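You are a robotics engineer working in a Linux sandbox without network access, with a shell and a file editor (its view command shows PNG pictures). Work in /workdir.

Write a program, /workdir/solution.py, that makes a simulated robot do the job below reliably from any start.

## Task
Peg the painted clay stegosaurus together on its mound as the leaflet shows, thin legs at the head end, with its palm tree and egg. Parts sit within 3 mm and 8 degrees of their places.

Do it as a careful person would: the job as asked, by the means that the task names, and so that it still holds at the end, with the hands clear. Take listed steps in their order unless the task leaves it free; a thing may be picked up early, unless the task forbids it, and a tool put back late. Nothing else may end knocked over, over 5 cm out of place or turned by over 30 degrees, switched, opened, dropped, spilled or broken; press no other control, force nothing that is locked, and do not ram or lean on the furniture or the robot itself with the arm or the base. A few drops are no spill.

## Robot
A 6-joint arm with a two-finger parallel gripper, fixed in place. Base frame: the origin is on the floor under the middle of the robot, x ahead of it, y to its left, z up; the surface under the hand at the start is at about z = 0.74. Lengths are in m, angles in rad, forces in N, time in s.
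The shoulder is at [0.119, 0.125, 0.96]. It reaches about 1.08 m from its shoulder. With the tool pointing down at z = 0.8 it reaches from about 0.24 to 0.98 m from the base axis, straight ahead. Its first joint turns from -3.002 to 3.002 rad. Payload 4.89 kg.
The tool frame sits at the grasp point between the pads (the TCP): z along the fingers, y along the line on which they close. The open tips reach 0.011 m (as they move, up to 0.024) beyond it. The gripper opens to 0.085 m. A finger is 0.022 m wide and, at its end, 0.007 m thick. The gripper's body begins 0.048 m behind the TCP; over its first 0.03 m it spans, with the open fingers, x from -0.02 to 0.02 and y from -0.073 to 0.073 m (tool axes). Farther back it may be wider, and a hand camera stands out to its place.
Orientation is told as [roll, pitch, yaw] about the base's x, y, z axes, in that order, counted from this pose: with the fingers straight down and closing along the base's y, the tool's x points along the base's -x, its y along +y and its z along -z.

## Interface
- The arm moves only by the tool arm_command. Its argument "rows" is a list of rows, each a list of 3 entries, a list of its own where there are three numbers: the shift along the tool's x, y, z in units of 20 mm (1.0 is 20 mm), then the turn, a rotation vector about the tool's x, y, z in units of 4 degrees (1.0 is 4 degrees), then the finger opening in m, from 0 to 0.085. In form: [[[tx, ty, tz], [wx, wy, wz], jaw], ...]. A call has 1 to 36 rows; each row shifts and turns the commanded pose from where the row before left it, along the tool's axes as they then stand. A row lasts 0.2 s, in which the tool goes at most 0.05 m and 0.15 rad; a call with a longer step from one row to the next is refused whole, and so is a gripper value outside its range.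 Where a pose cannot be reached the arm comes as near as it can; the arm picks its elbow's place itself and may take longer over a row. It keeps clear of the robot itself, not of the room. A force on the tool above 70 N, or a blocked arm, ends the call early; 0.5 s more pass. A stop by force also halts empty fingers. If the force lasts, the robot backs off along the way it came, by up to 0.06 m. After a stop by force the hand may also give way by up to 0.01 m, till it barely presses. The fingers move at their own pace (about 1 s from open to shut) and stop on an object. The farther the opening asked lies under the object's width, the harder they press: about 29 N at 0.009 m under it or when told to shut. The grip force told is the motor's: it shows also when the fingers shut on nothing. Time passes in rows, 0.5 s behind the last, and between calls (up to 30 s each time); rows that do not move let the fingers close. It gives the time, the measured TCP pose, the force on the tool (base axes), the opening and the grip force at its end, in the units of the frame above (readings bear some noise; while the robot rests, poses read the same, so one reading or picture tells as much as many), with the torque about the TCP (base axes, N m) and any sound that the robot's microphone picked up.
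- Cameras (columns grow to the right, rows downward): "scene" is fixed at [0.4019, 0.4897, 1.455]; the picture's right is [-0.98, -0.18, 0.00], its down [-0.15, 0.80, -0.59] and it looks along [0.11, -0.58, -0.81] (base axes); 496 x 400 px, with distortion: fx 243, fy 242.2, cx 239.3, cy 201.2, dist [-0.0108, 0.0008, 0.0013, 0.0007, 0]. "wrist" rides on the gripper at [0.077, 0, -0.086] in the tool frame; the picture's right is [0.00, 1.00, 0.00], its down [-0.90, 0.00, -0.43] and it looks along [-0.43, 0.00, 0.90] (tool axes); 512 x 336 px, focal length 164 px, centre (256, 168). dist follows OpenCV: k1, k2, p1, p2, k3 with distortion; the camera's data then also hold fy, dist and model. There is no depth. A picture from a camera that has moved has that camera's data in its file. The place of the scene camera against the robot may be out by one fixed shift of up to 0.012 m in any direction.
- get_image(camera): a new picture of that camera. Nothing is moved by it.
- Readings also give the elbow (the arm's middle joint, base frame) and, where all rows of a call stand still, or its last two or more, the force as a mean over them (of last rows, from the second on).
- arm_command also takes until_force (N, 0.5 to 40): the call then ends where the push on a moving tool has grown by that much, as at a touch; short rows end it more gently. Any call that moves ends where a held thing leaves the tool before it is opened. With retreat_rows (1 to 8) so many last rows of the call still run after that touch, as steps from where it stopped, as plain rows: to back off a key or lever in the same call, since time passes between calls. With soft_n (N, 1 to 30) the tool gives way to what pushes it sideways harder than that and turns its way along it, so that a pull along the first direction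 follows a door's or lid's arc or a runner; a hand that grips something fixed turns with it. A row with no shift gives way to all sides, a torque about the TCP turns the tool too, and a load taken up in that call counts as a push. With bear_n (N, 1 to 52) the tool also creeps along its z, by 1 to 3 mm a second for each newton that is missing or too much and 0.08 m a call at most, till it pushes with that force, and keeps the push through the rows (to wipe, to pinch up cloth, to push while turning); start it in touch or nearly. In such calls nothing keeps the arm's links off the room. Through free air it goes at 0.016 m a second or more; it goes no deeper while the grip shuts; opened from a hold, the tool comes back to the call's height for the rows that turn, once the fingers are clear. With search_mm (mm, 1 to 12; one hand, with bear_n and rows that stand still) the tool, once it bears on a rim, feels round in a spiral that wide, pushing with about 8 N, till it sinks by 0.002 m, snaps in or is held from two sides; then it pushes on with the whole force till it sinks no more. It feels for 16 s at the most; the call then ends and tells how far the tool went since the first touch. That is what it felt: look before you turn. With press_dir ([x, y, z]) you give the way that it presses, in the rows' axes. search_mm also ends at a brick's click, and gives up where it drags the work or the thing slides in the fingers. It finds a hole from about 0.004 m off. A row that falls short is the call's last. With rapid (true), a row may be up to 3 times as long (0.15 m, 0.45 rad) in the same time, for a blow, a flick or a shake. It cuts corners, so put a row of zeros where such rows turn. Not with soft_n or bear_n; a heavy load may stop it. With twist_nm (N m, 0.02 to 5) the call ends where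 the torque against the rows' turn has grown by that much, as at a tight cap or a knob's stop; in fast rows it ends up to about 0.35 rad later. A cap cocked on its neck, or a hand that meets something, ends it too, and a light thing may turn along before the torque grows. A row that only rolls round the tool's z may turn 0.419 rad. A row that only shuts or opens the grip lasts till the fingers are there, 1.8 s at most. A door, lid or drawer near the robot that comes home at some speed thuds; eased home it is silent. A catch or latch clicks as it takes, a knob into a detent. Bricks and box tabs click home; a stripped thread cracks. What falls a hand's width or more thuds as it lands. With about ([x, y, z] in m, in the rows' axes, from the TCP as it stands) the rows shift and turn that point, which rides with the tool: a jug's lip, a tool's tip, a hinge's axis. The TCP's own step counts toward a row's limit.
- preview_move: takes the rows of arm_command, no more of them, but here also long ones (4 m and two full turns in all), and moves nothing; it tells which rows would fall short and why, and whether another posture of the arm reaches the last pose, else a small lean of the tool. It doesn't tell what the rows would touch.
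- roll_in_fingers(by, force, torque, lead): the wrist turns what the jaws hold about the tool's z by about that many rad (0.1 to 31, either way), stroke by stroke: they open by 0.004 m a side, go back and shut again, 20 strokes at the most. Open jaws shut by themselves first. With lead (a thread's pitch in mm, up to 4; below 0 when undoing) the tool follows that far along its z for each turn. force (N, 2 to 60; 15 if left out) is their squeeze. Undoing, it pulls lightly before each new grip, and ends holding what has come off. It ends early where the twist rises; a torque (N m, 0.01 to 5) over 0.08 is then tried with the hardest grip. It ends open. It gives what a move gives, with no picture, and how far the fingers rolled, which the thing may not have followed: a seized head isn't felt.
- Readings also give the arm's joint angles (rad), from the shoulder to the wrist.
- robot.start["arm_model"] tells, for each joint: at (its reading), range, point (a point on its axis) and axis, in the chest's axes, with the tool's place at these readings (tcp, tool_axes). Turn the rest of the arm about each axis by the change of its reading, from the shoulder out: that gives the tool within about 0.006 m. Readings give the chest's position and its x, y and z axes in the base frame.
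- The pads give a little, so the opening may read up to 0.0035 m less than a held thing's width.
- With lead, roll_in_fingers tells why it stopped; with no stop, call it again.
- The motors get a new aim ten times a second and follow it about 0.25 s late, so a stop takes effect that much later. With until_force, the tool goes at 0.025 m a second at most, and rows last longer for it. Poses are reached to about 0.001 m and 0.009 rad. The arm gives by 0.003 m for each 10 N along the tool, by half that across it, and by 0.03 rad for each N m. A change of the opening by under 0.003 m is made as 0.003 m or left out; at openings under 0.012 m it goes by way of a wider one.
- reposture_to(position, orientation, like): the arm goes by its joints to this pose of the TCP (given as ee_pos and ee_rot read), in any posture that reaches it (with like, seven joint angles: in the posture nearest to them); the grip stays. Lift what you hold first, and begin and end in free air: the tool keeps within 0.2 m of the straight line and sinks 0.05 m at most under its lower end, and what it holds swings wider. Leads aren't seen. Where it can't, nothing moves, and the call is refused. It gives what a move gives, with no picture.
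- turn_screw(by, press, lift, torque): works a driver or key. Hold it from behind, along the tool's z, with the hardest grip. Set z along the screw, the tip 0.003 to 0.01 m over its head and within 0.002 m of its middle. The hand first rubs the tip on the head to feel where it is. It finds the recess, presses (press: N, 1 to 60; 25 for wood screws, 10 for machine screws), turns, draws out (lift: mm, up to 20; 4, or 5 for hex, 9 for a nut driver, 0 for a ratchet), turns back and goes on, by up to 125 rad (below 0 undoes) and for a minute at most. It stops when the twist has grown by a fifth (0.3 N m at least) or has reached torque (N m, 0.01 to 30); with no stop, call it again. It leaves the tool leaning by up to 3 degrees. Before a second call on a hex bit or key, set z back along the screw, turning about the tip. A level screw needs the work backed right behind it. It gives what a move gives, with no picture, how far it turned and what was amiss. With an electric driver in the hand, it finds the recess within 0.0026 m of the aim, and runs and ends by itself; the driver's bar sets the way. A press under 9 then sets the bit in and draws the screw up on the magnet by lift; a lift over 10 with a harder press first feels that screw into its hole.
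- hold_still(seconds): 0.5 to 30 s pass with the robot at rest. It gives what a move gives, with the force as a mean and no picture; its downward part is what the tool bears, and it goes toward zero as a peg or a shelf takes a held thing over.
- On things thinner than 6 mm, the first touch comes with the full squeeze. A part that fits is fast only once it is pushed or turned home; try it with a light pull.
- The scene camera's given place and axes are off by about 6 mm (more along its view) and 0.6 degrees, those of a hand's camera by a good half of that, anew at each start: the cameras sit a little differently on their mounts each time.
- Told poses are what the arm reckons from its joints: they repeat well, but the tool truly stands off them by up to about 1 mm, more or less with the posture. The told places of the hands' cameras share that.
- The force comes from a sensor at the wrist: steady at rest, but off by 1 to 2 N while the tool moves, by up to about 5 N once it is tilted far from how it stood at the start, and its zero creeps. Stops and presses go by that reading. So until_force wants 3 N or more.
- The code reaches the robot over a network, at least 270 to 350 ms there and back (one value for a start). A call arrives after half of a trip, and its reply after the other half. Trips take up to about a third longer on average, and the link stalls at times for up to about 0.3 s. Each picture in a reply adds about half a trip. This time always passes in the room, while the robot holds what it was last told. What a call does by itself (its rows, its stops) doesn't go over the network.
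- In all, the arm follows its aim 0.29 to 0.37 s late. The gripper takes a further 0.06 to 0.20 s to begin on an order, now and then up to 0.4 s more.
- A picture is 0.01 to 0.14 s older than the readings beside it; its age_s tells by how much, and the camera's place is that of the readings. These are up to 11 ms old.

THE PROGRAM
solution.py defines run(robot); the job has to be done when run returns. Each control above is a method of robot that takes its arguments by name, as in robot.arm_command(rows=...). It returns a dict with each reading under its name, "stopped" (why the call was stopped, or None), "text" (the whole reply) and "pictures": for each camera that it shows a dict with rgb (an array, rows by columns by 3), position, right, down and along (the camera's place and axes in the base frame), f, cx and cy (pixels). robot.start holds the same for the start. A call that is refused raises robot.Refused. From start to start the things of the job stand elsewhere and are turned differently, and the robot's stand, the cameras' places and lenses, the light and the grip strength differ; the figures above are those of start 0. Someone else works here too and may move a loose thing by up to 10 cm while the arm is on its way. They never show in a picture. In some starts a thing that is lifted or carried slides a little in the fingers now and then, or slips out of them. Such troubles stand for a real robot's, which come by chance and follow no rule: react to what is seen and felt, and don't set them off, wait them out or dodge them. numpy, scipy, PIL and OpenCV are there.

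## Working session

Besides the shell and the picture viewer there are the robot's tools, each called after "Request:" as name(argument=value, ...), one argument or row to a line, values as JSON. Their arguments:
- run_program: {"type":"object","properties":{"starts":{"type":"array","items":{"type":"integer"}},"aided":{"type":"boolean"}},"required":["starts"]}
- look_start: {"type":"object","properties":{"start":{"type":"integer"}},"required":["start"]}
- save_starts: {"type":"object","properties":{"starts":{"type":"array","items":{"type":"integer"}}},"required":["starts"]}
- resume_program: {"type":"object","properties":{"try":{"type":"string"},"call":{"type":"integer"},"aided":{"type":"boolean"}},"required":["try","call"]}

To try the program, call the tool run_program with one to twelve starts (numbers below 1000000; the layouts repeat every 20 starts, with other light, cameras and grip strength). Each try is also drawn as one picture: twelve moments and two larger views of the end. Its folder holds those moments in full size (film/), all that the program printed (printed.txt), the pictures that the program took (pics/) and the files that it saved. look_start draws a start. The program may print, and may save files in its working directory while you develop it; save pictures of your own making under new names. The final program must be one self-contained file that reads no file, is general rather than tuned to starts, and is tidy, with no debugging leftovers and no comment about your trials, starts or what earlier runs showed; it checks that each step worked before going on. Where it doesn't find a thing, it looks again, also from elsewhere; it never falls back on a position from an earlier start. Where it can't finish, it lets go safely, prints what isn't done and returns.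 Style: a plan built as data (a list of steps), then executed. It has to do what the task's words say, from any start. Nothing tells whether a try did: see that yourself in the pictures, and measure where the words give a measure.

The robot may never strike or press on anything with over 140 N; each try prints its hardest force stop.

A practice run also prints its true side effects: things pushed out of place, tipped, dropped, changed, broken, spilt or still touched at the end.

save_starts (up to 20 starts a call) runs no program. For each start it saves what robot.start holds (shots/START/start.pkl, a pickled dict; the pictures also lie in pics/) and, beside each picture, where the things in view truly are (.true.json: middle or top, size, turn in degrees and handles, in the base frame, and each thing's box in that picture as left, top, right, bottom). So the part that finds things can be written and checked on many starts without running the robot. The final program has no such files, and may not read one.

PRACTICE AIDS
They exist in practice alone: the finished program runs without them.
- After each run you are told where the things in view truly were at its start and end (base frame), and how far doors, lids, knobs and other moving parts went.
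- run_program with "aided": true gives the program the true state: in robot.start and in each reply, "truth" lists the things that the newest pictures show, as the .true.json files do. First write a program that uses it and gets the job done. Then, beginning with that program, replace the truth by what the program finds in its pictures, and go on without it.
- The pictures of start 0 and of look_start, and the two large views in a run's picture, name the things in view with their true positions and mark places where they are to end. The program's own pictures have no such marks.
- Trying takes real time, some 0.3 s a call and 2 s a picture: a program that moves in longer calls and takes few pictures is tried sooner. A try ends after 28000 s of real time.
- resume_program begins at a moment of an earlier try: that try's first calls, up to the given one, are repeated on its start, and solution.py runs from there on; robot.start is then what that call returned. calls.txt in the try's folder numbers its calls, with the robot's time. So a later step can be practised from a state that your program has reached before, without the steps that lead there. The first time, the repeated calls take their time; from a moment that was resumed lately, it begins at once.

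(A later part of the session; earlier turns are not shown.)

View /workdir/v/a.png

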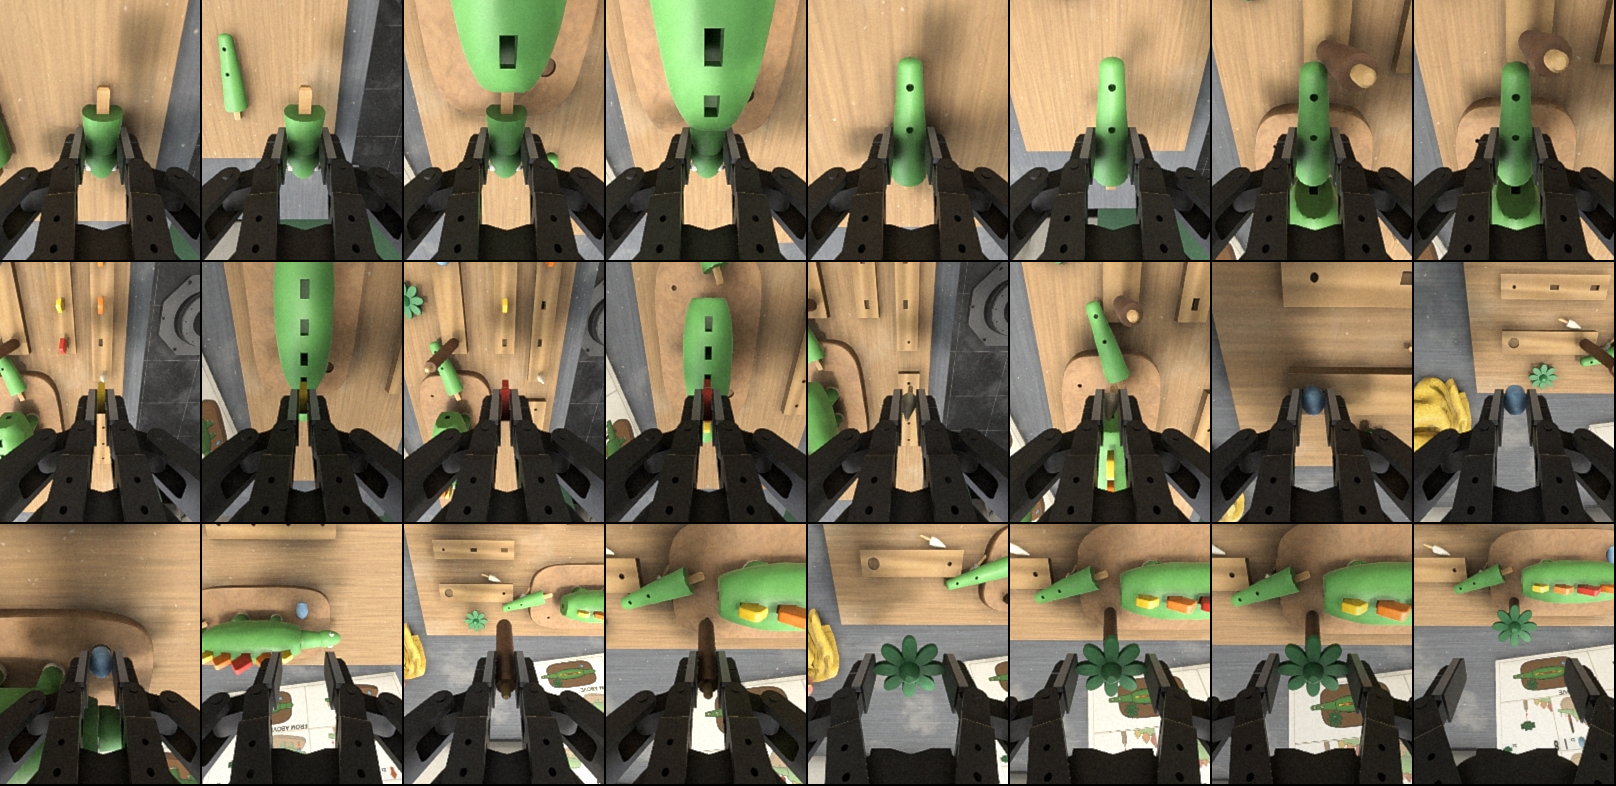

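```bash
cd /workdir && ls && wc -l src/* dev/*.py && cat src/a_geom.py src/b_kit.py
```

```text
dev
pics
runs
shots
solution.py
src
start0
v
   74 src/a_geom.py
  146 src/b_kit.py
   47 src/c_hand.py
  399 src/d_vision.py
   49 dev/ba0.py
   53 dev/base0.py
   22 dev/e1.py
   22 dev/e2.py
   59 dev/e3.py
   40 dev/e4.py
    7 dev/mont.py
   15 dev/rect.py
  100 dev/shp.py
   73 dev/shp1.py
   23 dev/t1.py
  666 dev/vis.py
 1795 total
"""Peg the clay stegosaurus together on its mound, in the order of the leaflet.

The wrist camera is first calibrated on the holes of the mound. Parts are found by their paint and
measured by fitting outline models to the pictures. PLAN lists the steps; each one is picked,
measured in the hand, pegged in under a force guard, let go and checked by eye.
"""
from collections import namedtuple
from itertools import combinations, permutations, product

import cv2
import numpy as np
from scipy.optimize import least_squares
from scipy.spatial import ConvexHull
from scipy.spatial.transform import Rotation

MM = 0.001
DEG = np.pi / 180
X, Y, Z = np.eye(3)


# ---------------------------------------------------------------------------------------------
# Poses: 4 x 4 matrices, metres and radians
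# ---------------------------------------------------------------------------------------------

def pose(place=(0, 0, 0), axes=np.eye(3)):
    T = np.eye(4)
    T[:3, :3], T[:3, 3] = axes, place
    return T


def turn(vector, about=(0, 0, 0)):
    """The rotation by this rotation vector about a point."""
    R = Rotation.from_rotvec(vector).as_matrix()
    return pose(np.asarray(about) - R @ about, R)


def flat_pose(x, y, z, yaw):
    return pose((x, y, z)) @ turn(Z * yaw)


def inverse(T):
    return pose(-T[:3, :3].T @ T[:3, 3], T[:3, :3].T)


def apply(T, points):
    return np.asarray(points) @ T[:3, :3].T + T[:3, 3]


def unit(vector):
    return vector / np.linalg.norm(vector)


def rotvec(T):
    return Rotation.from_matrix(T[:3, :3]).as_rotvec()


def heading(T):
    return np.arctan2(T[1, 0], T[0, 0])


def angle_between(a, b):
    return np.arccos(np.clip(a @ b, -1, 1))


def swing(a, b):
    """The shortest rotation vector that takes direction a to direction b."""
    axis = np.cross(a, b)
    size = np.linalg.norm(axis)
    return axis / size * angle_between(a, b) if size > 1e-9 else np.zeros(3)


def ramp(value, zero, one):
    return np.clip((value - zero) / (one - zero), 0, 1)


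# ---------------------------------------------------------------------------------------------
# The kit. Sizes are in mm. A part's frame has its origin at the foot, x toward the head, z up.
# ---------------------------------------------------------------------------------------------

MOUND_HEIGHT = 20 * MM
RACK_HEIGHT = 14 * MM
BOARD_THICKNESS = 12 * MM
TABLE_GUESS = 0.74

Piece = namedtuple("Piece", "paint points normal", defaults=[None])


def lathe(profile, count=24):
    """Points of a round solid, from (z, radius) pairs."""
    angles = np.arange(count) * 2 * np.pi / count
    return np.array([[r * np.cos(a), r * np.sin(a), z] for z, r in profile for a in angles]) * MM


def loft(sections, power=2.0, count=40):
    """Points of a flat-bellied solid, from (x, half width, half height, middle height) sections."""
    angles = np.arange(count) * 2 * np.pi / count
    ring = np.c_[np.cos(angles), np.sin(angles)]
    ring = np.sign(ring) * abs(ring) ** (2 / power)
    return np.array([[x, w * a, max(0, z + h * b)] for x, w, h, z in sections for a, b in ring]) * MM


def block(xs, ys, zs):
    return np.array(list(product(xs, ys, zs)), float) * MM


def round_hole(x, y, z, radius):
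    return Piece("hole", lathe([(z, radius)], 16) + np.array([x, y, 0]) * MM, Z)


class Kind:
    """A sort of part: convex pieces, how it stands at the start, and where it is gripped.

    symmetry: the turns about z that leave it the same (0 for a round part).
    stand: the height of its foot over the board. sunk: how deep it stands in its rack.
    grip: the point between the pads, the width there, and how far the tips reach past that point.
    """

    def __init__(self, name, pieces, symmetry=1, stand=0.0, grip=((0, 0, 0), 0, 0)):
        self.name, self.pieces, self.symmetry = name, pieces, symmetry
        self.paint = pieces[0].paint
        self.stand = stand * MM
        self.sunk = RACK_HEIGHT - self.stand if stand else 0.0
        self.grip_point, self.width, self.overlap = np.array(grip[0]) * MM, grip[1] * MM, grip[2] * MM
        self.solids = [piece.points for piece in pieces if piece.paint != "hole"]
        self.points = np.vstack(self.solids)
        self.middle = (self.points.min(0) + self.points.max(0)) / 2
        self.skin = np.vstack([skin_points(points) for points in self.solids])


def skin_points(points, gap=2.5 * MM):
    """Points spread over the surface of a convex solid, about a gap apart."""
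    faces = points[ConvexHull(points, qhull_options="QJ").simplices]
    spread = []
    for a, b, c in faces:
        n = int(max(np.linalg.norm(b - a), np.linalg.norm(c - a), np.linalg.norm(c - b)) / gap) + 1
        i, j = np.triu_indices(n + 1)
        spread.append(a + np.outer(i / n, b - a) + np.outer((j - i) / n, c - a))
    spread = np.vstack(spread)
    return spread[np.unique(np.round(spread / gap), axis=0, return_index=True)[1]]


def leg_kind(name, radius):
    return Kind(name, [
        Piece("green", lathe([(18.3, radius - 0.17), (44.5, radius - 0.68), (46, radius - 1.68)], 32)),
        Piece(None, lathe([(12, radius), (17, radius)])),
        Piece(None, lathe([(0, 1.8), (1.5, 2.6), (12, 2.6)], 12)),
        Piece("peg", lathe([(46, 2.6), (54.5, 2.6), (56, 1.7)], 12)),
    ], symmetry=0, stand=2, grip=((0, 0, 30), 2 * radius, 12))


def plate_kind(paint, half_width, waist, top):
    outline = [(5.5, 15), (half_width, waist - 1), (half_width, waist + 1), (1.2, top)]
    blade = np.vstack([block((-x, x), (-3.2, 3.2), [z]) for x, z in outline])
    return Kind(paint + " plate", [Piece(paint, blade), Piece(paint, block((-5.7, 5.7), (-2.6, 2.6), (0, 16)))],
                symmetry=2, stand=2, grip=((0, 0, waist), 7, waist - 19.5))


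def body_kind():
    half = [(0, 28, 41.3), (22, 27.8, 40.5), (40, 25.9, 39), (54, 23.3, 34), (64, 20.4, 29.8), (71.7, 16.5, 24)]
    pieces = [Piece("green", loft([(s * x, w, h, 15.7) for x, w, h in half for s in (-1, 1) if x or s > 0], 2.38))]
    for x, z, slope in [(-52, 50.4, 2.1), (-27, 55.4, 0.75), (0, 56.6, 0), (27, 55.4, -0.75), (52, 50.4, -2.1)]:
        rim = np.vstack([block([x + s * 6.1], (-3.03, 3.03), [z + s * slope]) for s in (-1, 1)])
        pieces.append(Piece("hole", rim, Z))
    pieces += [Piece("hole", block([s * 71.7], (-4, 4), (10, 18)), s * X) for s in (-1, 1)]
    return Kind("body", pieces, symmetry=2, grip=((0, 0, 22), 57, 10))


def crown_kind():
    angles = np.arange(16) * np.pi / 8
    leaf = np.array([[17.85 + 8.8 * np.cos(a), 5.2 * np.sin(a), z] for a in angles for z in (11.4, 15.8)]) * MM
    pieces = [Piece("green", apply(turn(Z * k * np.pi / 4), leaf)) for k in range(8)]
    return Kind("palm crown", pieces + [Piece("green", lathe([(0, 8.4), (20, 8), (26, 3)]))],
                symmetry=8, grip=((0, 0, 13.5), 54, 8.5))


THIN_LEG = leg_kind("thin leg", 10)
THICK_LEG = leg_kind("thick leg", 13)
BODY = body_kind()
HEAD = Kind("head", [
    Piece("green", loft([(0, 14.76, 15.6, 10.72), (31.3, 11.59, 12.17, 10.84)])),
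    Piece("green", loft([(29.3, 11.83, 11.18, 9.67), (34.3, 13.55, 13.06, 9.89), (41.3, 13.69, 13.69, 9.6),
                         (49.3, 11.64, 12.32, 9.64), (56.3, 9.34, 9.33, 9.19), (61.3, 5.28, 5.43, 9.51),
                         (63, 2, 1.8, 9.57)])),
    Piece("peg", block((-17.3, 0), (-4, 4), (7.8, 15.8))),
], grip=((27, 0, 10.5), 26, 7.5))
TAIL = Kind("tail", [
    Piece("green", loft([(0, 14.87, 15.7, 10.4), (-30.8, 12.84, 13.33, 9), (-62.8, 9.97, 11.97, 7.78),
                         (-88.8, 7.54, 8.44, 7.06), (-91.1, 5.53, 6.21, 7)])),
    Piece("peg", block((0, 17.5), (-4, 4), (7.3, 15.3))),
    round_hole(-48, 0, 20.7, 2.06), round_hole(-76, 0, 16.6, 2.06),
], grip=((-30, 0, 9.5), 26, 7))
YELLOW_PLATE = plate_kind("yellow", 9.5, 24.3, 35.3)
ORANGE_PLATE = plate_kind("orange", 11.1, 26.5, 40.2)
RED_PLATE = plate_kind("red", 12.5, 29.6, 47.2)
SPIKE = Kind("tail spike", [
    Piece("cream", lathe([(17.2, 5), (20, 6.2), (26, 5.9), (34, 4), (43.5, 0.8)], 20)),
    Piece("peg", lathe([(0, 1.1), (1.2, 1.8), (17, 1.8)], 12)),
], symmetry=0, stand=1, grip=((0, 0, 22.5), 12, 5.5))
EGG = Kind("egg", [
    Piece("blue", lathe([(0, 2), (2, 5.3), (6, 8.5), (11, 9.7), (17, 9.6), (22, 7.7), (25.5, 5.2), (27.8, 1)], 32)),
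], symmetry=0, stand=7, grip=((0, 0, 13), 20, 3))
TRUNK = Kind("palm trunk", [
    Piece("bark", lathe([(12, 8.6), (60, 7.9), (110.5, 6.85)])),
    Piece(None, lathe([(0, 2), (1.5, 3), (12, 3)], 12)),
    Piece("peg", lathe([(111, 3.2), (119, 3.2), (121, 2)], 12)),
], symmetry=0, stand=2, grip=((0, 0, 90), 15.2, 8))
CROWN = crown_kind()

# The mound's frame lies on its top, amid the four leg holes; the egg's hollow is at the head end.
MOUND_HOLES = np.array([[30, 15.5, 0], [30, -15.5, 0], [-30, 15.5, 0], [-30, -15.5, 0], [-82, -43, 0]]) * MM
MOUND_OUTLINE = np.array([[128 * np.sign(np.cos(a)) * abs(np.cos(a)) ** 0.5,
                           72 * np.sign(np.sin(a)) * abs(np.sin(a)) ** 0.5, z]
                          for a in np.arange(40) * np.pi / 20 for z in (-20, 0)]) * MM
MOUND = Kind("mound", [Piece(None, MOUND_OUTLINE), round_hole(75, 41, 0, 9)]
             + [round_hole(x, y, 0, 2.8) for x, y, _ in MOUND_HOLES / MM])

# What the kit holds, in the order in which it is told apart: large things first.
CONTENTS = [BODY, TAIL, HEAD, CROWN, THICK_LEG, THICK_LEG, THIN_LEG, THIN_LEG, TRUNK, EGG, RED_PLATE,
            ORANGE_PLATE, ORANGE_PLATE, YELLOW_PLATE, YELLOW_PLATE, SPIKE, SPIKE]
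```

```bash
cd /workdir && cat src/c_hand.py src/d_vision.py && cat dev/lib.sh dev/t1.py dev/base0.py
```

```text
# ---------------------------------------------------------------------------------------------
# The hand, as boxes in the tool frame
# ---------------------------------------------------------------------------------------------

DOWN = pose(axes=np.diag([-1.0, 1.0, -1.0]))
WIDE_OPEN = 0.085


def tip_reach(opening):
    """How far the finger tips stand beyond the tool point."""
    return 0.024 - 0.057 * (1 - np.sqrt(1 - ((opening / 2 - 0.0063) / 0.057) ** 2))


def finger_boxes(opening):
    """Pads, finger links and palm, each as its low and its high corner."""
    tip, inner = tip_reach(opening) / MM, opening / 2 / MM
    boxes = [[(-20, -73, -80), (20, 73, -48)]]
    for half_depth, near, far, low, high in [
            (11, inner, inner + 7.5, tip - 38, tip),
            (11, inner + 6, inner + 14, tip - 38, tip - 17),
            (19.5, max(inner - 6, 3), inner + 20, tip - 52, tip - 38),
            (19.5, max(inner - 16, 3), min(inner + 45, 75), -50, tip - 50)]:
        boxes += [[(-half_depth, near, low), (half_depth, far, high)],
                  [(-half_depth, -far, low), (half_depth, -near, high)]]
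    return np.array(boxes) * MM


WRIST_BOXES = np.array([[(-39, -48, -135), (39, 48, -72)], [(-52, -52, -300), (52, 52, -135)],
                        [(30, -24, -125), (102, 24, -76)]]) * MM


def hand_boxes(opening):
    return np.concatenate([finger_boxes(opening), WRIST_BOXES])


def box_clearance(boxes, points):
    """The least distance of any point from any box; below 0 where one lies inside."""
    if len(points) == 0:
        return np.inf
    gaps = np.maximum(boxes[:, None, 0] - points, points - boxes[:, None, 1])
    return (np.linalg.norm(np.maximum(gaps, 0), axis=2) + np.minimum(gaps.max(2), 0)).min()


def box_corners(boxes):
    return np.array([corner for box in boxes for corner in product(*box.T)])


# ---------------------------------------------------------------------------------------------
# Pictures
# ---------------------------------------------------------------------------------------------

# How much a pixel looks like each paint, from log(R/G), log(G/B) and its brightest channel.
PAINTS = {
    "green": lambda a, b, v: ramp(a, -0.03, -0.12) * ramp(b, 0.02, 0.11),
    "blue": lambda a, b, v: ramp(a, -0.03, -0.09) * ramp(b, 0.08, 0.02) * ramp(v, 50, 80),
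    "red": lambda a, b, v: ramp(a, 0.33, 0.5) * ramp(a - 1.6 * b, 0, 0.15),
    "orange": lambda a, b, v: (ramp(a + b, 0.72, 0.97) * ramp(a - 0.36 * b, 0, 0.08)
                               * ramp(1.6 * b - a, 0, 0.15) * ramp(v, 60, 100)),
    "yellow": lambda a, b, v: (ramp(b, 0.42, 0.6) * ramp(0.36 * b - a, 0, 0.08)
                               * ramp(a, -0.12, -0.05) * ramp(v, 45, 80)),
    "cream": lambda a, b, v: ramp(a + b, 0.42, 0.32) * ramp(a + b, 0.06, 0.14) * ramp(a, -0.05, 0) * ramp(v, 55, 85),
    "bark": lambda a, b, v: ramp(a, 0.22, 0.3) * ramp(v, 150, 115),
    "wood": lambda a, b, v: ramp(a, 0.03, 0.08) * ramp(b, 0.12, 0.18) * ramp(b, 0.6, 0.5) * ramp(v, 90, 120),
}
WOOD_TINT = np.array([0.205, 0.275])
EDGE_OFFSETS = np.arange(-9, 9.01, 0.5)
EDGE_METRIC = np.array([[0.2, 0.2, 0.2], [1, -1, 0], [0, 0.7, -0.7]], np.float32).T


def sample(image, uv):
    """The image at these pixel places (an array of rows by columns by 2)."""
    uv = np.clip(uv, -1e4, 1e4).astype(np.float32)
    return cv2.remap(image, uv[..., 0], uv[..., 1], cv2.INTER_LINEAR)


def told_camera_pose(picture):
    axes = np.array([picture["right"], picture["down"], picture["along"]], float).T
    return pose(picture["position"], Rotation.from_matrix(axes).as_matrix())


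class Camera:
    """The wrist camera: its told place on the tool, and the error of that which calibration finds."""

    def __init__(self, mount):
        self.mount = mount
        self.error = np.eye(4)
        self.tint = np.zeros(2)

    def place_on_tool(self):
        return self.mount @ self.error


class View:
    """One wrist picture, with the pose of the tool and the opening of the fingers."""

    def __init__(self, picture, camera, opening):
        self.camera, self.opening = camera, opening
        self.rgb = np.asarray(picture["rgb"], np.float32)
        self.size = np.array(self.rgb.shape[1::-1])
        self.focal = np.array([picture["f"], picture.get("fy", picture["f"])])
        self.centre = np.array([picture["cx"], picture["cy"]]) - 0.5
        self.told = told_camera_pose(picture)
        self.tool = self.told @ inverse(camera.mount)
        soft = cv2.GaussianBlur(self.rgb, (0, 0), 0.6) + 6
        self.chroma = np.log(soft[..., :2] / soft[..., 1:])
        self.bright = soft.max(2)
        self.masks = {}

    @property
    def eye(self):
        return self.told @ self.camera.error

    def paint(self, name):
        if name not in self.masks:
            a, b = np.moveaxis(self.chroma - self.camera.tint, 2, 0)
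            self.masks[name] = PAINTS[name](a, b, self.bright).astype(np.float32)
        return self.masks[name]

    def project(self, points, eye=None):
        q = apply(inverse(self.eye if eye is None else eye), points)
        return q[..., :2] / np.maximum(q[..., 2:], MM) * self.focal + self.centre

    def on_plane(self, uv, z):
        """Where the rays of these pixels meet the level plane at height z."""
        eye = self.eye
        rays = np.c_[(uv - self.centre) / self.focal, np.ones(len(uv))] @ eye[:3, :3].T
        return eye[:3, 3] + rays * ((z - eye[2, 3]) / np.minimum(rays[:, 2], -1e-3))[:, None]

    def sees(self, points, margin=8):
        """Which points lie in the picture and not behind the hand."""
        uv = self.project(points)
        inside = ((uv > margin) & (uv < self.size - 1 - margin)).all(1)
        start = self.camera.place_on_tool()[:3, 3]
        rays = apply(inverse(self.tool), points) - start
        rays[abs(rays) < 1e-9] = 1e-9
        for low, high in finger_boxes(self.opening):
            a, b = (low - start) / rays, (high - start) / rays
            enter, leave = np.minimum(a, b).max(1), np.maximum(a, b).min(1)
            inside &= ~((enter < leave) & (enter < 0.985) & (leave > 0))
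        return inside

    def cover(self, solids, grow=0):
        """The mask of the pixels that these convex solids take up."""
        mask = np.zeros(self.rgb.shape[:2], np.uint8)
        for points in solids:
            if apply(inverse(self.eye), points)[:, 2].min() > 5 * MM:
                hull = cv2.convexHull(np.round(self.project(points) * 8).astype(np.int32))
                cv2.fillConvexPoly(mask, hull, 1, shift=3)
        return cv2.dilate(mask, np.ones((2 * grow + 1, 2 * grow + 1), np.uint8))

    def hand_mask(self):
        boxes = finger_boxes(self.opening)
        return self.cover([apply(self.tool, box_corners([box])) for box in boxes], grow=3)

    def edges(self, uv, normals, paint, reach):
        """Search along each normal for the paint's edge: its offset, a weight, and if all is paint."""
        lines = uv[:, None] + EDGE_OFFSETS[None, :, None] * normals[:, None]
        colours = sample(self.rgb, lines)
        offsets = EDGE_OFFSETS[4:-4]
        blind = np.zeros(len(uv), bool)
        if paint == "hole":
            light = colours.sum(2) + 15
            gate = ramp(1 - light[:, 1:-7] / light[:, 7:-1], 0.15, 0.4)
        elif paint == "peg":
            wooden = ramp(sample(self.chroma[..., 0], lines), 0.04, 0.12)
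            gate = 0.7 * wooden[:, 1:-7]
        else:
            member = sample(self.paint(paint), lines)
            gate = np.clip(member[:, :-8] - member[:, 8:], 0, 1)
            middle = len(EDGE_OFFSETS) // 2
            blind = member[:, middle - 4:middle + 8].min(1) > 0.5
        slope = np.linalg.norm((colours[:, 6:-2] - colours[:, 2:-6]) @ EDGE_METRIC, axis=2)
        peak = np.zeros(slope.shape, bool)
        peak[:, 1:-1] = (slope[:, 1:-1] >= slope[:, :-2]) & (slope[:, 1:-1] > slope[:, 2:])
        score = gate * slope * peak * np.exp(-0.5 * (offsets / reach) ** 2) * (abs(offsets) <= 2 * reach)
        best, row = np.clip(score.argmax(1), 1, len(offsets) - 2), np.arange(len(uv))
        before, top, after = slope[row, best - 1], slope[row, best], slope[row, best + 1]
        fine = np.clip(0.5 * (before - after) / np.minimum(before - 2 * top + after, -1e-6), -0.5, 0.5)
        weights = gate[row, best] * ramp(top, 5, 20) * (score[row, best] > 0)
        return offsets[best] + 0.5 * fine, weights, blind

    def dark_spots(self):
        """The middles of the small dark spots that lie on wood or clay."""
        light = self.rgb.max(2)
        around = cv2.medianBlur(light.astype(np.uint8), 15).astype(np.float32)
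        wooden = cv2.blur(self.paint("wood"), (15, 15))
        dark = np.clip(1 - light / np.maximum(around, 30), 0, 1)
        count, labels, stats, _ = cv2.connectedComponentsWithStats((dark > 0.27).astype(np.uint8))
        spots = []
        for label in range(1, count):
            left, top, width, height, area = stats[label]
            if not 3 <= area <= 160 or max(width, height) > 2.2 * min(width, height) + 1 or min(left, top) < 2:
                continue
            window = np.s_[top - 1:top + height + 1, left - 1:left + width + 1]
            near = cv2.dilate((labels[window] == label).astype(np.uint8), np.ones((3, 3), np.uint8))
            weights = ramp(dark[window], 0.1, 0.6) * near
            if wooden[window].mean() > 0.45:
                v, u = np.indices(weights.shape)
                spots.append(np.array([(weights * u).sum(), (weights * v).sum()]) / weights.sum() + (left - 1, top - 1))
        return np.array(spots).reshape(-1, 2)


# ---------------------------------------------------------------------------------------------
# Measuring a part: its outline is fitted to the edges in the pictures
# ---------------------------------------------------------------------------------------------

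Fit = namedtuple("Fit", "pose support seen error")


def hull_sides(corners):
    """The sides of a convex polygon: their vectors, lengths and outward normals."""
    sides = np.roll(corners, -1, 0) - corners
    lengths = np.maximum(np.linalg.norm(sides, axis=1), 1e-9)
    return sides, lengths, np.c_[sides[:, 1], -sides[:, 0]] / lengths[:, None]


def outline(view, kind, T, floor):
    """Per piece: the paint, the points of its visible outline, their pixels and their normals."""
    eye = view.eye
    hulls = []
    for piece in kind.pieces:
        points = apply(T, piece.points)
        if (points - eye[:3, 3]).dot(eye[:3, 2]).min() < 0.015:
            continue
        if piece.paint == "hole" and (T[:3, :3] @ piece.normal) @ unit(eye[:3, 3] - points.mean(0)) < 0.45:
            continue
        uv = view.project(points)
        order = cv2.convexHull(uv.astype(np.float32), returnPoints=False)[:, 0]
        hulls.append((piece.paint, points[order], uv[order]) + hull_sides(uv[order]))
    for index, (paint, points, corners, sides, lengths, normals) in enumerate(hulls):
        if paint is None or lengths.sum() > 3000:
            continue
        ends = np.cumsum(lengths)
        along = np.arange(0.3, ends[-1], 1.5)
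        side = np.searchsorted(ends, along)
        share = (1 - (ends[side] - along) / lengths[side])[:, None]
        spots = points[side] * (1 - share) + np.roll(points, -1, 0)[side] * share
        uv, normal = view.project(spots), normals[side]
        keep = view.sees(spots) & (spots[:, 2] > floor)
        for other, (other_paint, other_points, other_corners, _, _, other_normals) in enumerate(hulls):
            if other == index or "hole" in (paint, other_paint):
                continue
            outside = ((uv + 1.5 * normal) @ other_normals.T - (other_corners * other_normals).sum(1)).max(1) > 0
            if paint == "peg":
                nearer = np.linalg.norm(spots - eye[:3, 3], axis=1) < np.linalg.norm(
                    other_points - eye[:3, 3], axis=1).min() + 2 * MM
                outside |= nearer
            keep &= outside
        if keep.any():
            yield paint, spots[keep], uv[keep], normal[keep]


def fit(kind, guess, views, spread, frame=None, floor=-np.inf, reaches=(3, 2, 1.2, 1.2), in_hand=False):
    """The pose that best explains the pictures.

    spread: how far it may be from the guess, in mm along and degrees about the axes of the frame.
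    in_hand: poses are told in the tool's frame, so that pictures from different places agree.
    """
    frame = pose(apply(guess, kind.middle)) if frame is None else frame
    prior = 1 / (np.array(spread, float) * np.repeat([MM, DEG], 3)) ** 2
    change = np.zeros(6)

    def moved():
        return frame @ pose(change[:3]) @ turn(change[3:]) @ inverse(frame) @ guess

    for reach in reaches:
        T, found = moved(), []
        for view in views:
            base = view.tool if in_hand else np.eye(4)
            for paint, spots, uv, normal in outline(view, kind, base @ T, floor):
                offsets, weights, blind = view.edges(uv, normal, paint, reach)
                found.append((view, base, apply(inverse(base @ T), spots), uv + offsets[:, None] * normal,
                              normal, weights, blind, np.full(len(uv), paint != "peg")))
        if not found:
            return Fit(guess, 0.0, 0, np.inf)
        weights, blind, painted = (np.concatenate([item[k] for item in found]) for k in (5, 6, 7))
        trust = weights / 0.3 ** 2 / max(1.0, weights.sum() / (14 * len(views)))
        for _ in range(3):
            T, misses, slopes = moved(), [], []
            for view, base, spots, target, normal, *_ in found:
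                eye, axes = view.eye, base @ frame
                world = apply(base @ T, spots)
                q = apply(inverse(eye), world)
                pull = normal * view.focal / q[:, 2:]
                pull = np.c_[pull, -(pull * q[:, :2]).sum(1) / q[:, 2]] @ eye[:3, :3].T @ axes[:3, :3]
                misses.append(((view.project(world) - target) * normal).sum(1))
                slopes.append(np.c_[pull, np.cross(apply(inverse(axes), world) - change[:3], pull)])
            miss, slope = np.concatenate(misses), np.vstack(slopes)
            robust = trust / (1 + (miss / (0.4 * reach)) ** 2)
            change -= np.linalg.solve(slope.T @ (slope * robust[:, None]) + np.diag(prior),
                                      slope.T @ (robust * miss) + prior * change)
    agrees = (weights > 0.15) & (abs(miss) < 1.0) & painted
    counted = max((painted & (agrees | ~blind)).sum(), 0.5 * painted.sum(), 1)
    error = np.sqrt(np.mean(miss[agrees] ** 2)) if agrees.any() else np.inf
    return Fit(moved(), agrees.sum() / counted, int(painted.sum()), error)


# ---------------------------------------------------------------------------------------------
# Finding things: pictures are laid on a level plane and matched with footprints
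# ---------------------------------------------------------------------------------------------

class Area:
    """A level rectangle, as a grid of cells."""

    def __init__(self, frame, half_size, cell=1.5 * MM):
        self.frame, self.half_size, self.cell = frame, np.asarray(half_size), cell
        xs, ys = (np.arange(-half, half, cell) for half in half_size)
        x, y = np.meshgrid(xs, ys)
        self.points = apply(frame, np.dstack([x, y, np.zeros_like(x)]))

    def lay(self, view, image, z):
        """An image of this view, as it falls on the area at height z."""
        points = self.points.copy()
        points[..., 2] = z
        return sample(image, view.project(points))

    def holds(self, point, margin=0.0):
        return (abs(apply(inverse(self.frame), point)[:2]) < self.half_size + margin).all()


def find_board(view):
    """The largest wooden patch at table height, as an Area; None if there is none."""
    z = TABLE_GUESS + BOARD_THICKNESS
    area = Area(pose((*view.tool[:2, 3], z)), (0.45, 0.65), 4 * MM)
    wood = (area.lay(view, view.paint("wood"), z) > 0.5).astype(np.uint8)
    wood = cv2.morphologyEx(wood, cv2.MORPH_OPEN, np.ones((3, 3), np.uint8))
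    wood = cv2.morphologyEx(wood, cv2.MORPH_CLOSE, np.ones((3, 3), np.uint8))
    count, labels, stats, _ = cv2.connectedComponentsWithStats(wood)
    if count < 2 or stats[1:, 4].max() * area.cell ** 2 < 0.05:
        return None
    patch = area.points[labels == 1 + stats[1:, 4].argmax()][:, :2]
    middle, size, angle = cv2.minAreaRect(patch.astype(np.float32))
    yaw = angle * DEG + (np.pi / 2 if size[0] > size[1] else 0)
    yaw = (yaw + np.pi / 2) % np.pi - np.pi / 2
    return Area(flat_pose(*middle, z, yaw), np.sort(size) / 2)


def wood_tint(view, board):
    """The camera's colour cast, from the board's wood."""
    z = board.frame[2, 3]
    wood = (board.lay(view, view.paint("wood"), z) > 0.9) & (board.lay(view, view.rgb.max(2), z) < 240)
    if wood.sum() < 500:
        return np.zeros(2)
    return np.clip(np.median(board.lay(view, view.chroma, z)[wood], axis=0) - WOOD_TINT, -0.08, 0.08)


def find_mound(view, z):
    """The mound's pose, from the pattern of its five peg holes near height z; None if unseen."""
    spots = view.on_plane(view.dark_spots(), z)
    seen, holes = spots[:, 0] + 1j * spots[:, 1], MOUND_HOLES[:, 0] + 1j * MOUND_HOLES[:, 1]
    best = (3 * MM, None, None)
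    for first, last in permutations(seen, 2):
        factor = (last - first) / (holes[4] - holes[0])
        if abs(abs(factor) - 1) < 0.15:
            misses = abs((first + (holes - holes[0]) * factor)[:, None] - seen).min(1)
            if misses.max() < best[0]:
                best = (misses.max(), first - holes[0] * factor, factor)
    _, middle, factor = best
    if middle is None:
        return None
    eye = view.eye[:3, 3]
    return flat_pose(*(eye + ([middle.real, middle.imag, z] - eye) / abs(factor)), np.angle(factor))


def calibrate(camera, views, mound):
    """Set the camera's error from pictures of the mound's holes; give the mound's pose and the misfit."""
    spots = [view.dark_spots() for view in views]
    state = np.r_[np.zeros(6), mound[:3, 3], heading(mound)]

    def expected(state, view):
        eye = view.told @ pose(state[:3]) @ turn(state[3:6])
        return view.project(apply(flat_pose(*state[6:]), MOUND_HOLES), eye)

    def misses(state, pairs):
        pixels = [(expected(state, view)[holes] - uv).ravel() / 0.2 for view, holes, uv in pairs]
        return np.concatenate(pixels + [state[:3] / (3 * MM), state[3:6] / (0.4 * DEG)])

    for slack in (16, 3):
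        pairs = []
        for view, seen in zip(views, spots):
            wanted = expected(state, view)
            shifts = (seen[None] - wanted[:, None]).reshape(-1, 2)
            shifts = shifts[np.linalg.norm(shifts, axis=1) < slack]
            if len(shifts):
                gaps = np.linalg.norm(wanted[None, :, None] + shifts[:, None, None] - seen, axis=3)
                gaps = gaps[np.minimum(gaps.min(2), 3).sum(1).argmin()]
                holes = np.flatnonzero(gaps.min(1) < 2.5)
                if len(holes) >= 3:
                    pairs.append((view, holes, seen[gaps.argmin(1)[holes]]))
        if len(pairs) < 4:
            return None, np.inf
        result = least_squares(misses, state, args=(pairs,), loss="soft_l1", x_scale=MM)
        state = result.x
    camera.error = pose(state[:3]) @ turn(state[3:6])
    return flat_pose(*state[6:]), 0.2 * np.median(abs(result.fun[:-6]))


def footprint(kind, T, floor, cell):
    """A pattern that answers 1 to the painted footprint of a part at this pose, its middle at the centre."""
    middle = apply(T, kind.middle)
    shapes = [apply(T, piece.points) for piece in kind.pieces if piece.paint == kind.paint]
    shapes = [(points[points[:, 2] > floor] - middle)[:, :2] / cell for points in shapes]
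    half = int(max(abs(points).max() for points in shapes if len(points))) + 7
    inside = np.zeros((2 * half + 1, 2 * half + 1), np.uint8)
    for points in shapes:
        if len(points):
            cv2.fillConvexPoly(inside, cv2.convexHull(np.round((points + half) * 8).astype(np.int32)), 1, shift=3)
    distance = cv2.distanceTransform(1 - inside, cv2.DIST_L2, 3)
    ring = (distance > 1.5) & (distance < 6)
    return (inside / inside.sum() - ring / ring.sum()).astype(np.float32)


def propose(kind, rest, floor, area, views, taken, count):
    """Likely poses of a part that lies like rest, but anywhere in the area and turned any way.

    taken: per view, the mask of the pixels that other things take up.
    """
    heights = np.concatenate([apply(rest, piece.points)[:, 2] for piece in kind.pieces if piece.paint == kind.paint])
    low, high = max(heights.min(), floor), heights.max()
    levels = [(low + high) / 2] if high - low < 0.07 else np.linspace(low + 0.015, high - 0.015, 4)
    votes, voters = 0.0, 0.0
    for (view, blocked), z in product(zip(views, taken), levels):
        free = (1 - blocked).astype(np.float32)
        votes = votes + area.lay(view, view.paint(kind.paint) * free, z)
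        voters = voters + area.lay(view, free, z)
    plan = (votes / np.maximum(voters, 0.7 * len(levels)) * (voters > 0.5)) ** 2
    upright = rest[2, 2] > 0.99
    if upright and kind.symmetry == 0:
        yaws = [0.0]
    else:
        yaws = np.arange(0, 2 * np.pi / (kind.symmetry if upright else 1) - 1e-6, 11.25 * DEG)
    turned = [turn(Z * yaw) @ rest for yaw in yaws]
    scores = np.array([cv2.filter2D(plan, -1, footprint(kind, T, floor, area.cell), borderType=cv2.BORDER_CONSTANT)
                       for T in turned])
    best, poses = scores.max(0), []
    for _ in range(count):
        row, column = np.unravel_index(best.argmax(), best.shape)
        if best[row, column] < 0.12:
            break
        T = turn(Z * heading(area.frame)) @ turned[scores[:, row, column].argmax()]
        T[:2, 3] += area.points[row, column, :2] - apply(T, kind.middle)[:2]
        poses.append(T)
        cv2.circle(best, (int(column), int(row)), int(0.015 / area.cell), 0.0, -1)
    return poses

cd /workdir; cat src/a_geom.py src/b_kit.py src/c_hand.py src/d_vision.py > dev/vis.py
import pickle,time,sys
t=time.time()
from vis import *
from mont import mont
np.set_printoptions(precision=4,suppress=True,linewidth=200)
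print('import',time.time()-t,[(k.name,len(k.skin)) for k in set(CONTENTS)|{MOUND}])
B=pickle.load(open('/workdir/runs/005_start0/shots.pkl','rb')); D=pickle.load(open('/workdir/runs/006_start0/shots.pkl','rb')); A=pickle.load(open('/workdir/runs/003_start0/shots.pkl','rb'))
M=[inverse(pose(*s['ee']))@told_camera_pose(s['pic']) for s in B+D]
mount=pose(np.mean([m[:3,3] for m in M],0),Rotation.from_matrix([m[:3,:3] for m in M]).mean().as_matrix()); print(mount, np.std([m[:3,3] for m in M],0))
cam=Camera(mount)
v=View(A[0]['pic'],cam,.085); b=find_board(v); print(b.frame[:3,3],heading(b.frame),b.half_size, wood_tint(v,b))
vs=[View(s['pic'],cam,.085) for s in B[:3]+A[6:9]+[A[20],B[26]]]
for v in vs+[v]: m=find_mound(v,.772); print(None if m is None else (m[:3,3],heading(m)))
m,e=calibrate(cam,vs,find_mound(vs[0],.772)); print(m[:3,3],heading(m),e,cam.error[:3,3]*1e3,rotvec(cam.error)/DEG)
ims=[]
for s in (B[0],D[1],D[11],D[56]):
    v=View(s['pic'],cam,s['w']); im=cv2.resize(s['pic']['rgb'][150:,96:416],None,fx=2.5,fy=2.5,interpolation=cv2.INTER_CUBIC); im=np.clip(im*1.6,0,255).astype(np.uint8)
    for bx in finger_boxes(s['w']):
        uv=(v.project(apply(v.tool,box_corners([bx])))-[96,150]+.5)*2.5-.5
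        cv2.polylines(im,[cv2.convexHull(np.round(uv).astype(np.int32))],True,(255,0,255),1)
    ims.append(im)
mont(ims,2,1,'/workdir/v/a.png')
pickle.dump((mount,cam.error),open('/workdir/dev/cam0.pkl','wb'))
import time, pickle
import numpy as np, cv2
from scipy.spatial.transform import Rotation as Rot
np.set_printoptions(precision=4, suppress=True, linewidth=200)
DOWN = np.diag([-1.0, 1.0, -1.0])
def rot(yaw=0., pitch=0., roll=0.):
    return Rot.from_euler('xyz', [roll, pitch, yaw]).as_matrix() @ DOWN
class Arm:
    verbose=False
    def __init__(s, robot):
        s.r = robot; s.last = robot.start; s.jaw = min(0.085, robot.start['grip_width']); s.sync(); s.shots=[]
    def meas(s):
        return np.array(s.last['ee_pos']), Rot.from_euler('xyz', s.last['ee_rot']).as_matrix() @ DOWN
    def sync(s):
        s.p, s.R = s.meas()
    def rows(s, p, R, step=0.04, ang=0.12, jaw=None):
        jaw = s.jaw if jaw is None else jaw
        w = Rot.from_matrix(s.R.T @ R).as_rotvec()
        d = np.array(p) - s.p
        n = int(max(1, np.ceil(np.linalg.norm(d) / step), np.ceil(np.linalg.norm(w) / ang)))
        out = []; Rc = s.R
        for i in range(n):
            out.append([(Rc.T @ d / n / 0.02).tolist(), (np.degrees(w / n) / 4).tolist(), float(jaw)])
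            Rc = Rc @ Rot.from_rotvec(w / n).as_matrix()
        s.p, s.R, s.jaw = np.array(p, float), R, jaw
        return out
    def send(s, rows, **k):
        for i in range(0, len(rows), 36):
            t=time.time()
            s.last = s.r.arm_command(rows=rows[i:i + 36], **k)
            p,R=s.meas()
            if s.verbose: print('t',s.last['time'],'p',p,'e',np.round((p-s.p)*1000,1),'r',np.round(np.degrees(Rot.from_matrix(R@s.R.T).as_rotvec()),1),'F',s.last['ft_force'],'T',s.last['wrist_torque'],'w',s.last['grip_width'],s.last['grasp_force'],s.last['stopped'] or '',k or '')
        return s.last
    def go(s, p, R=None, step=0.04, ang=0.12, jaw=None, still=0, **k):
        rows=s.rows(p, s.R if R is None else R, step, ang, jaw)
        rows+=[[[0,0,0],[0,0,0],s.jaw]]*still
        return s.send(rows, **k)
    def shot(s,tag='',cam='wrist'):
        r=s.r.get_image(camera=cam)
        d={k:v for k,v in r.items() if k!='pictures'}; d['pic']=r['pictures'][cam]; d['tag']=tag; d['ee']=s.meas(); d['w']=s.last['grip_width']
        s.shots.append(d); return d
    def dump(s):
        pickle.dump(s.shots,open('shots.pkl','wb'))
    def fine(s,p,R=None,**k):
        R=s.R if R is None else R
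        s.go(p,R,still=1,**k)
        s.sync(); s.go(p,R,still=1)
    def grip(s,w):
        s.jaw=w; return s.send([[[0,0,0],[0,0,0],w]])
    def tr(s,name,near):
        t=[x for x in s.last['truth'] if name in x['name']]
        if t:
            x=min(t,key=lambda x:np.linalg.norm(np.array(x['centre'][:2])-near[:2])); print('  TRUTH',x['name'],x['centre'],x['yaw'],x['tilt'],x['foot_top_z'])
```

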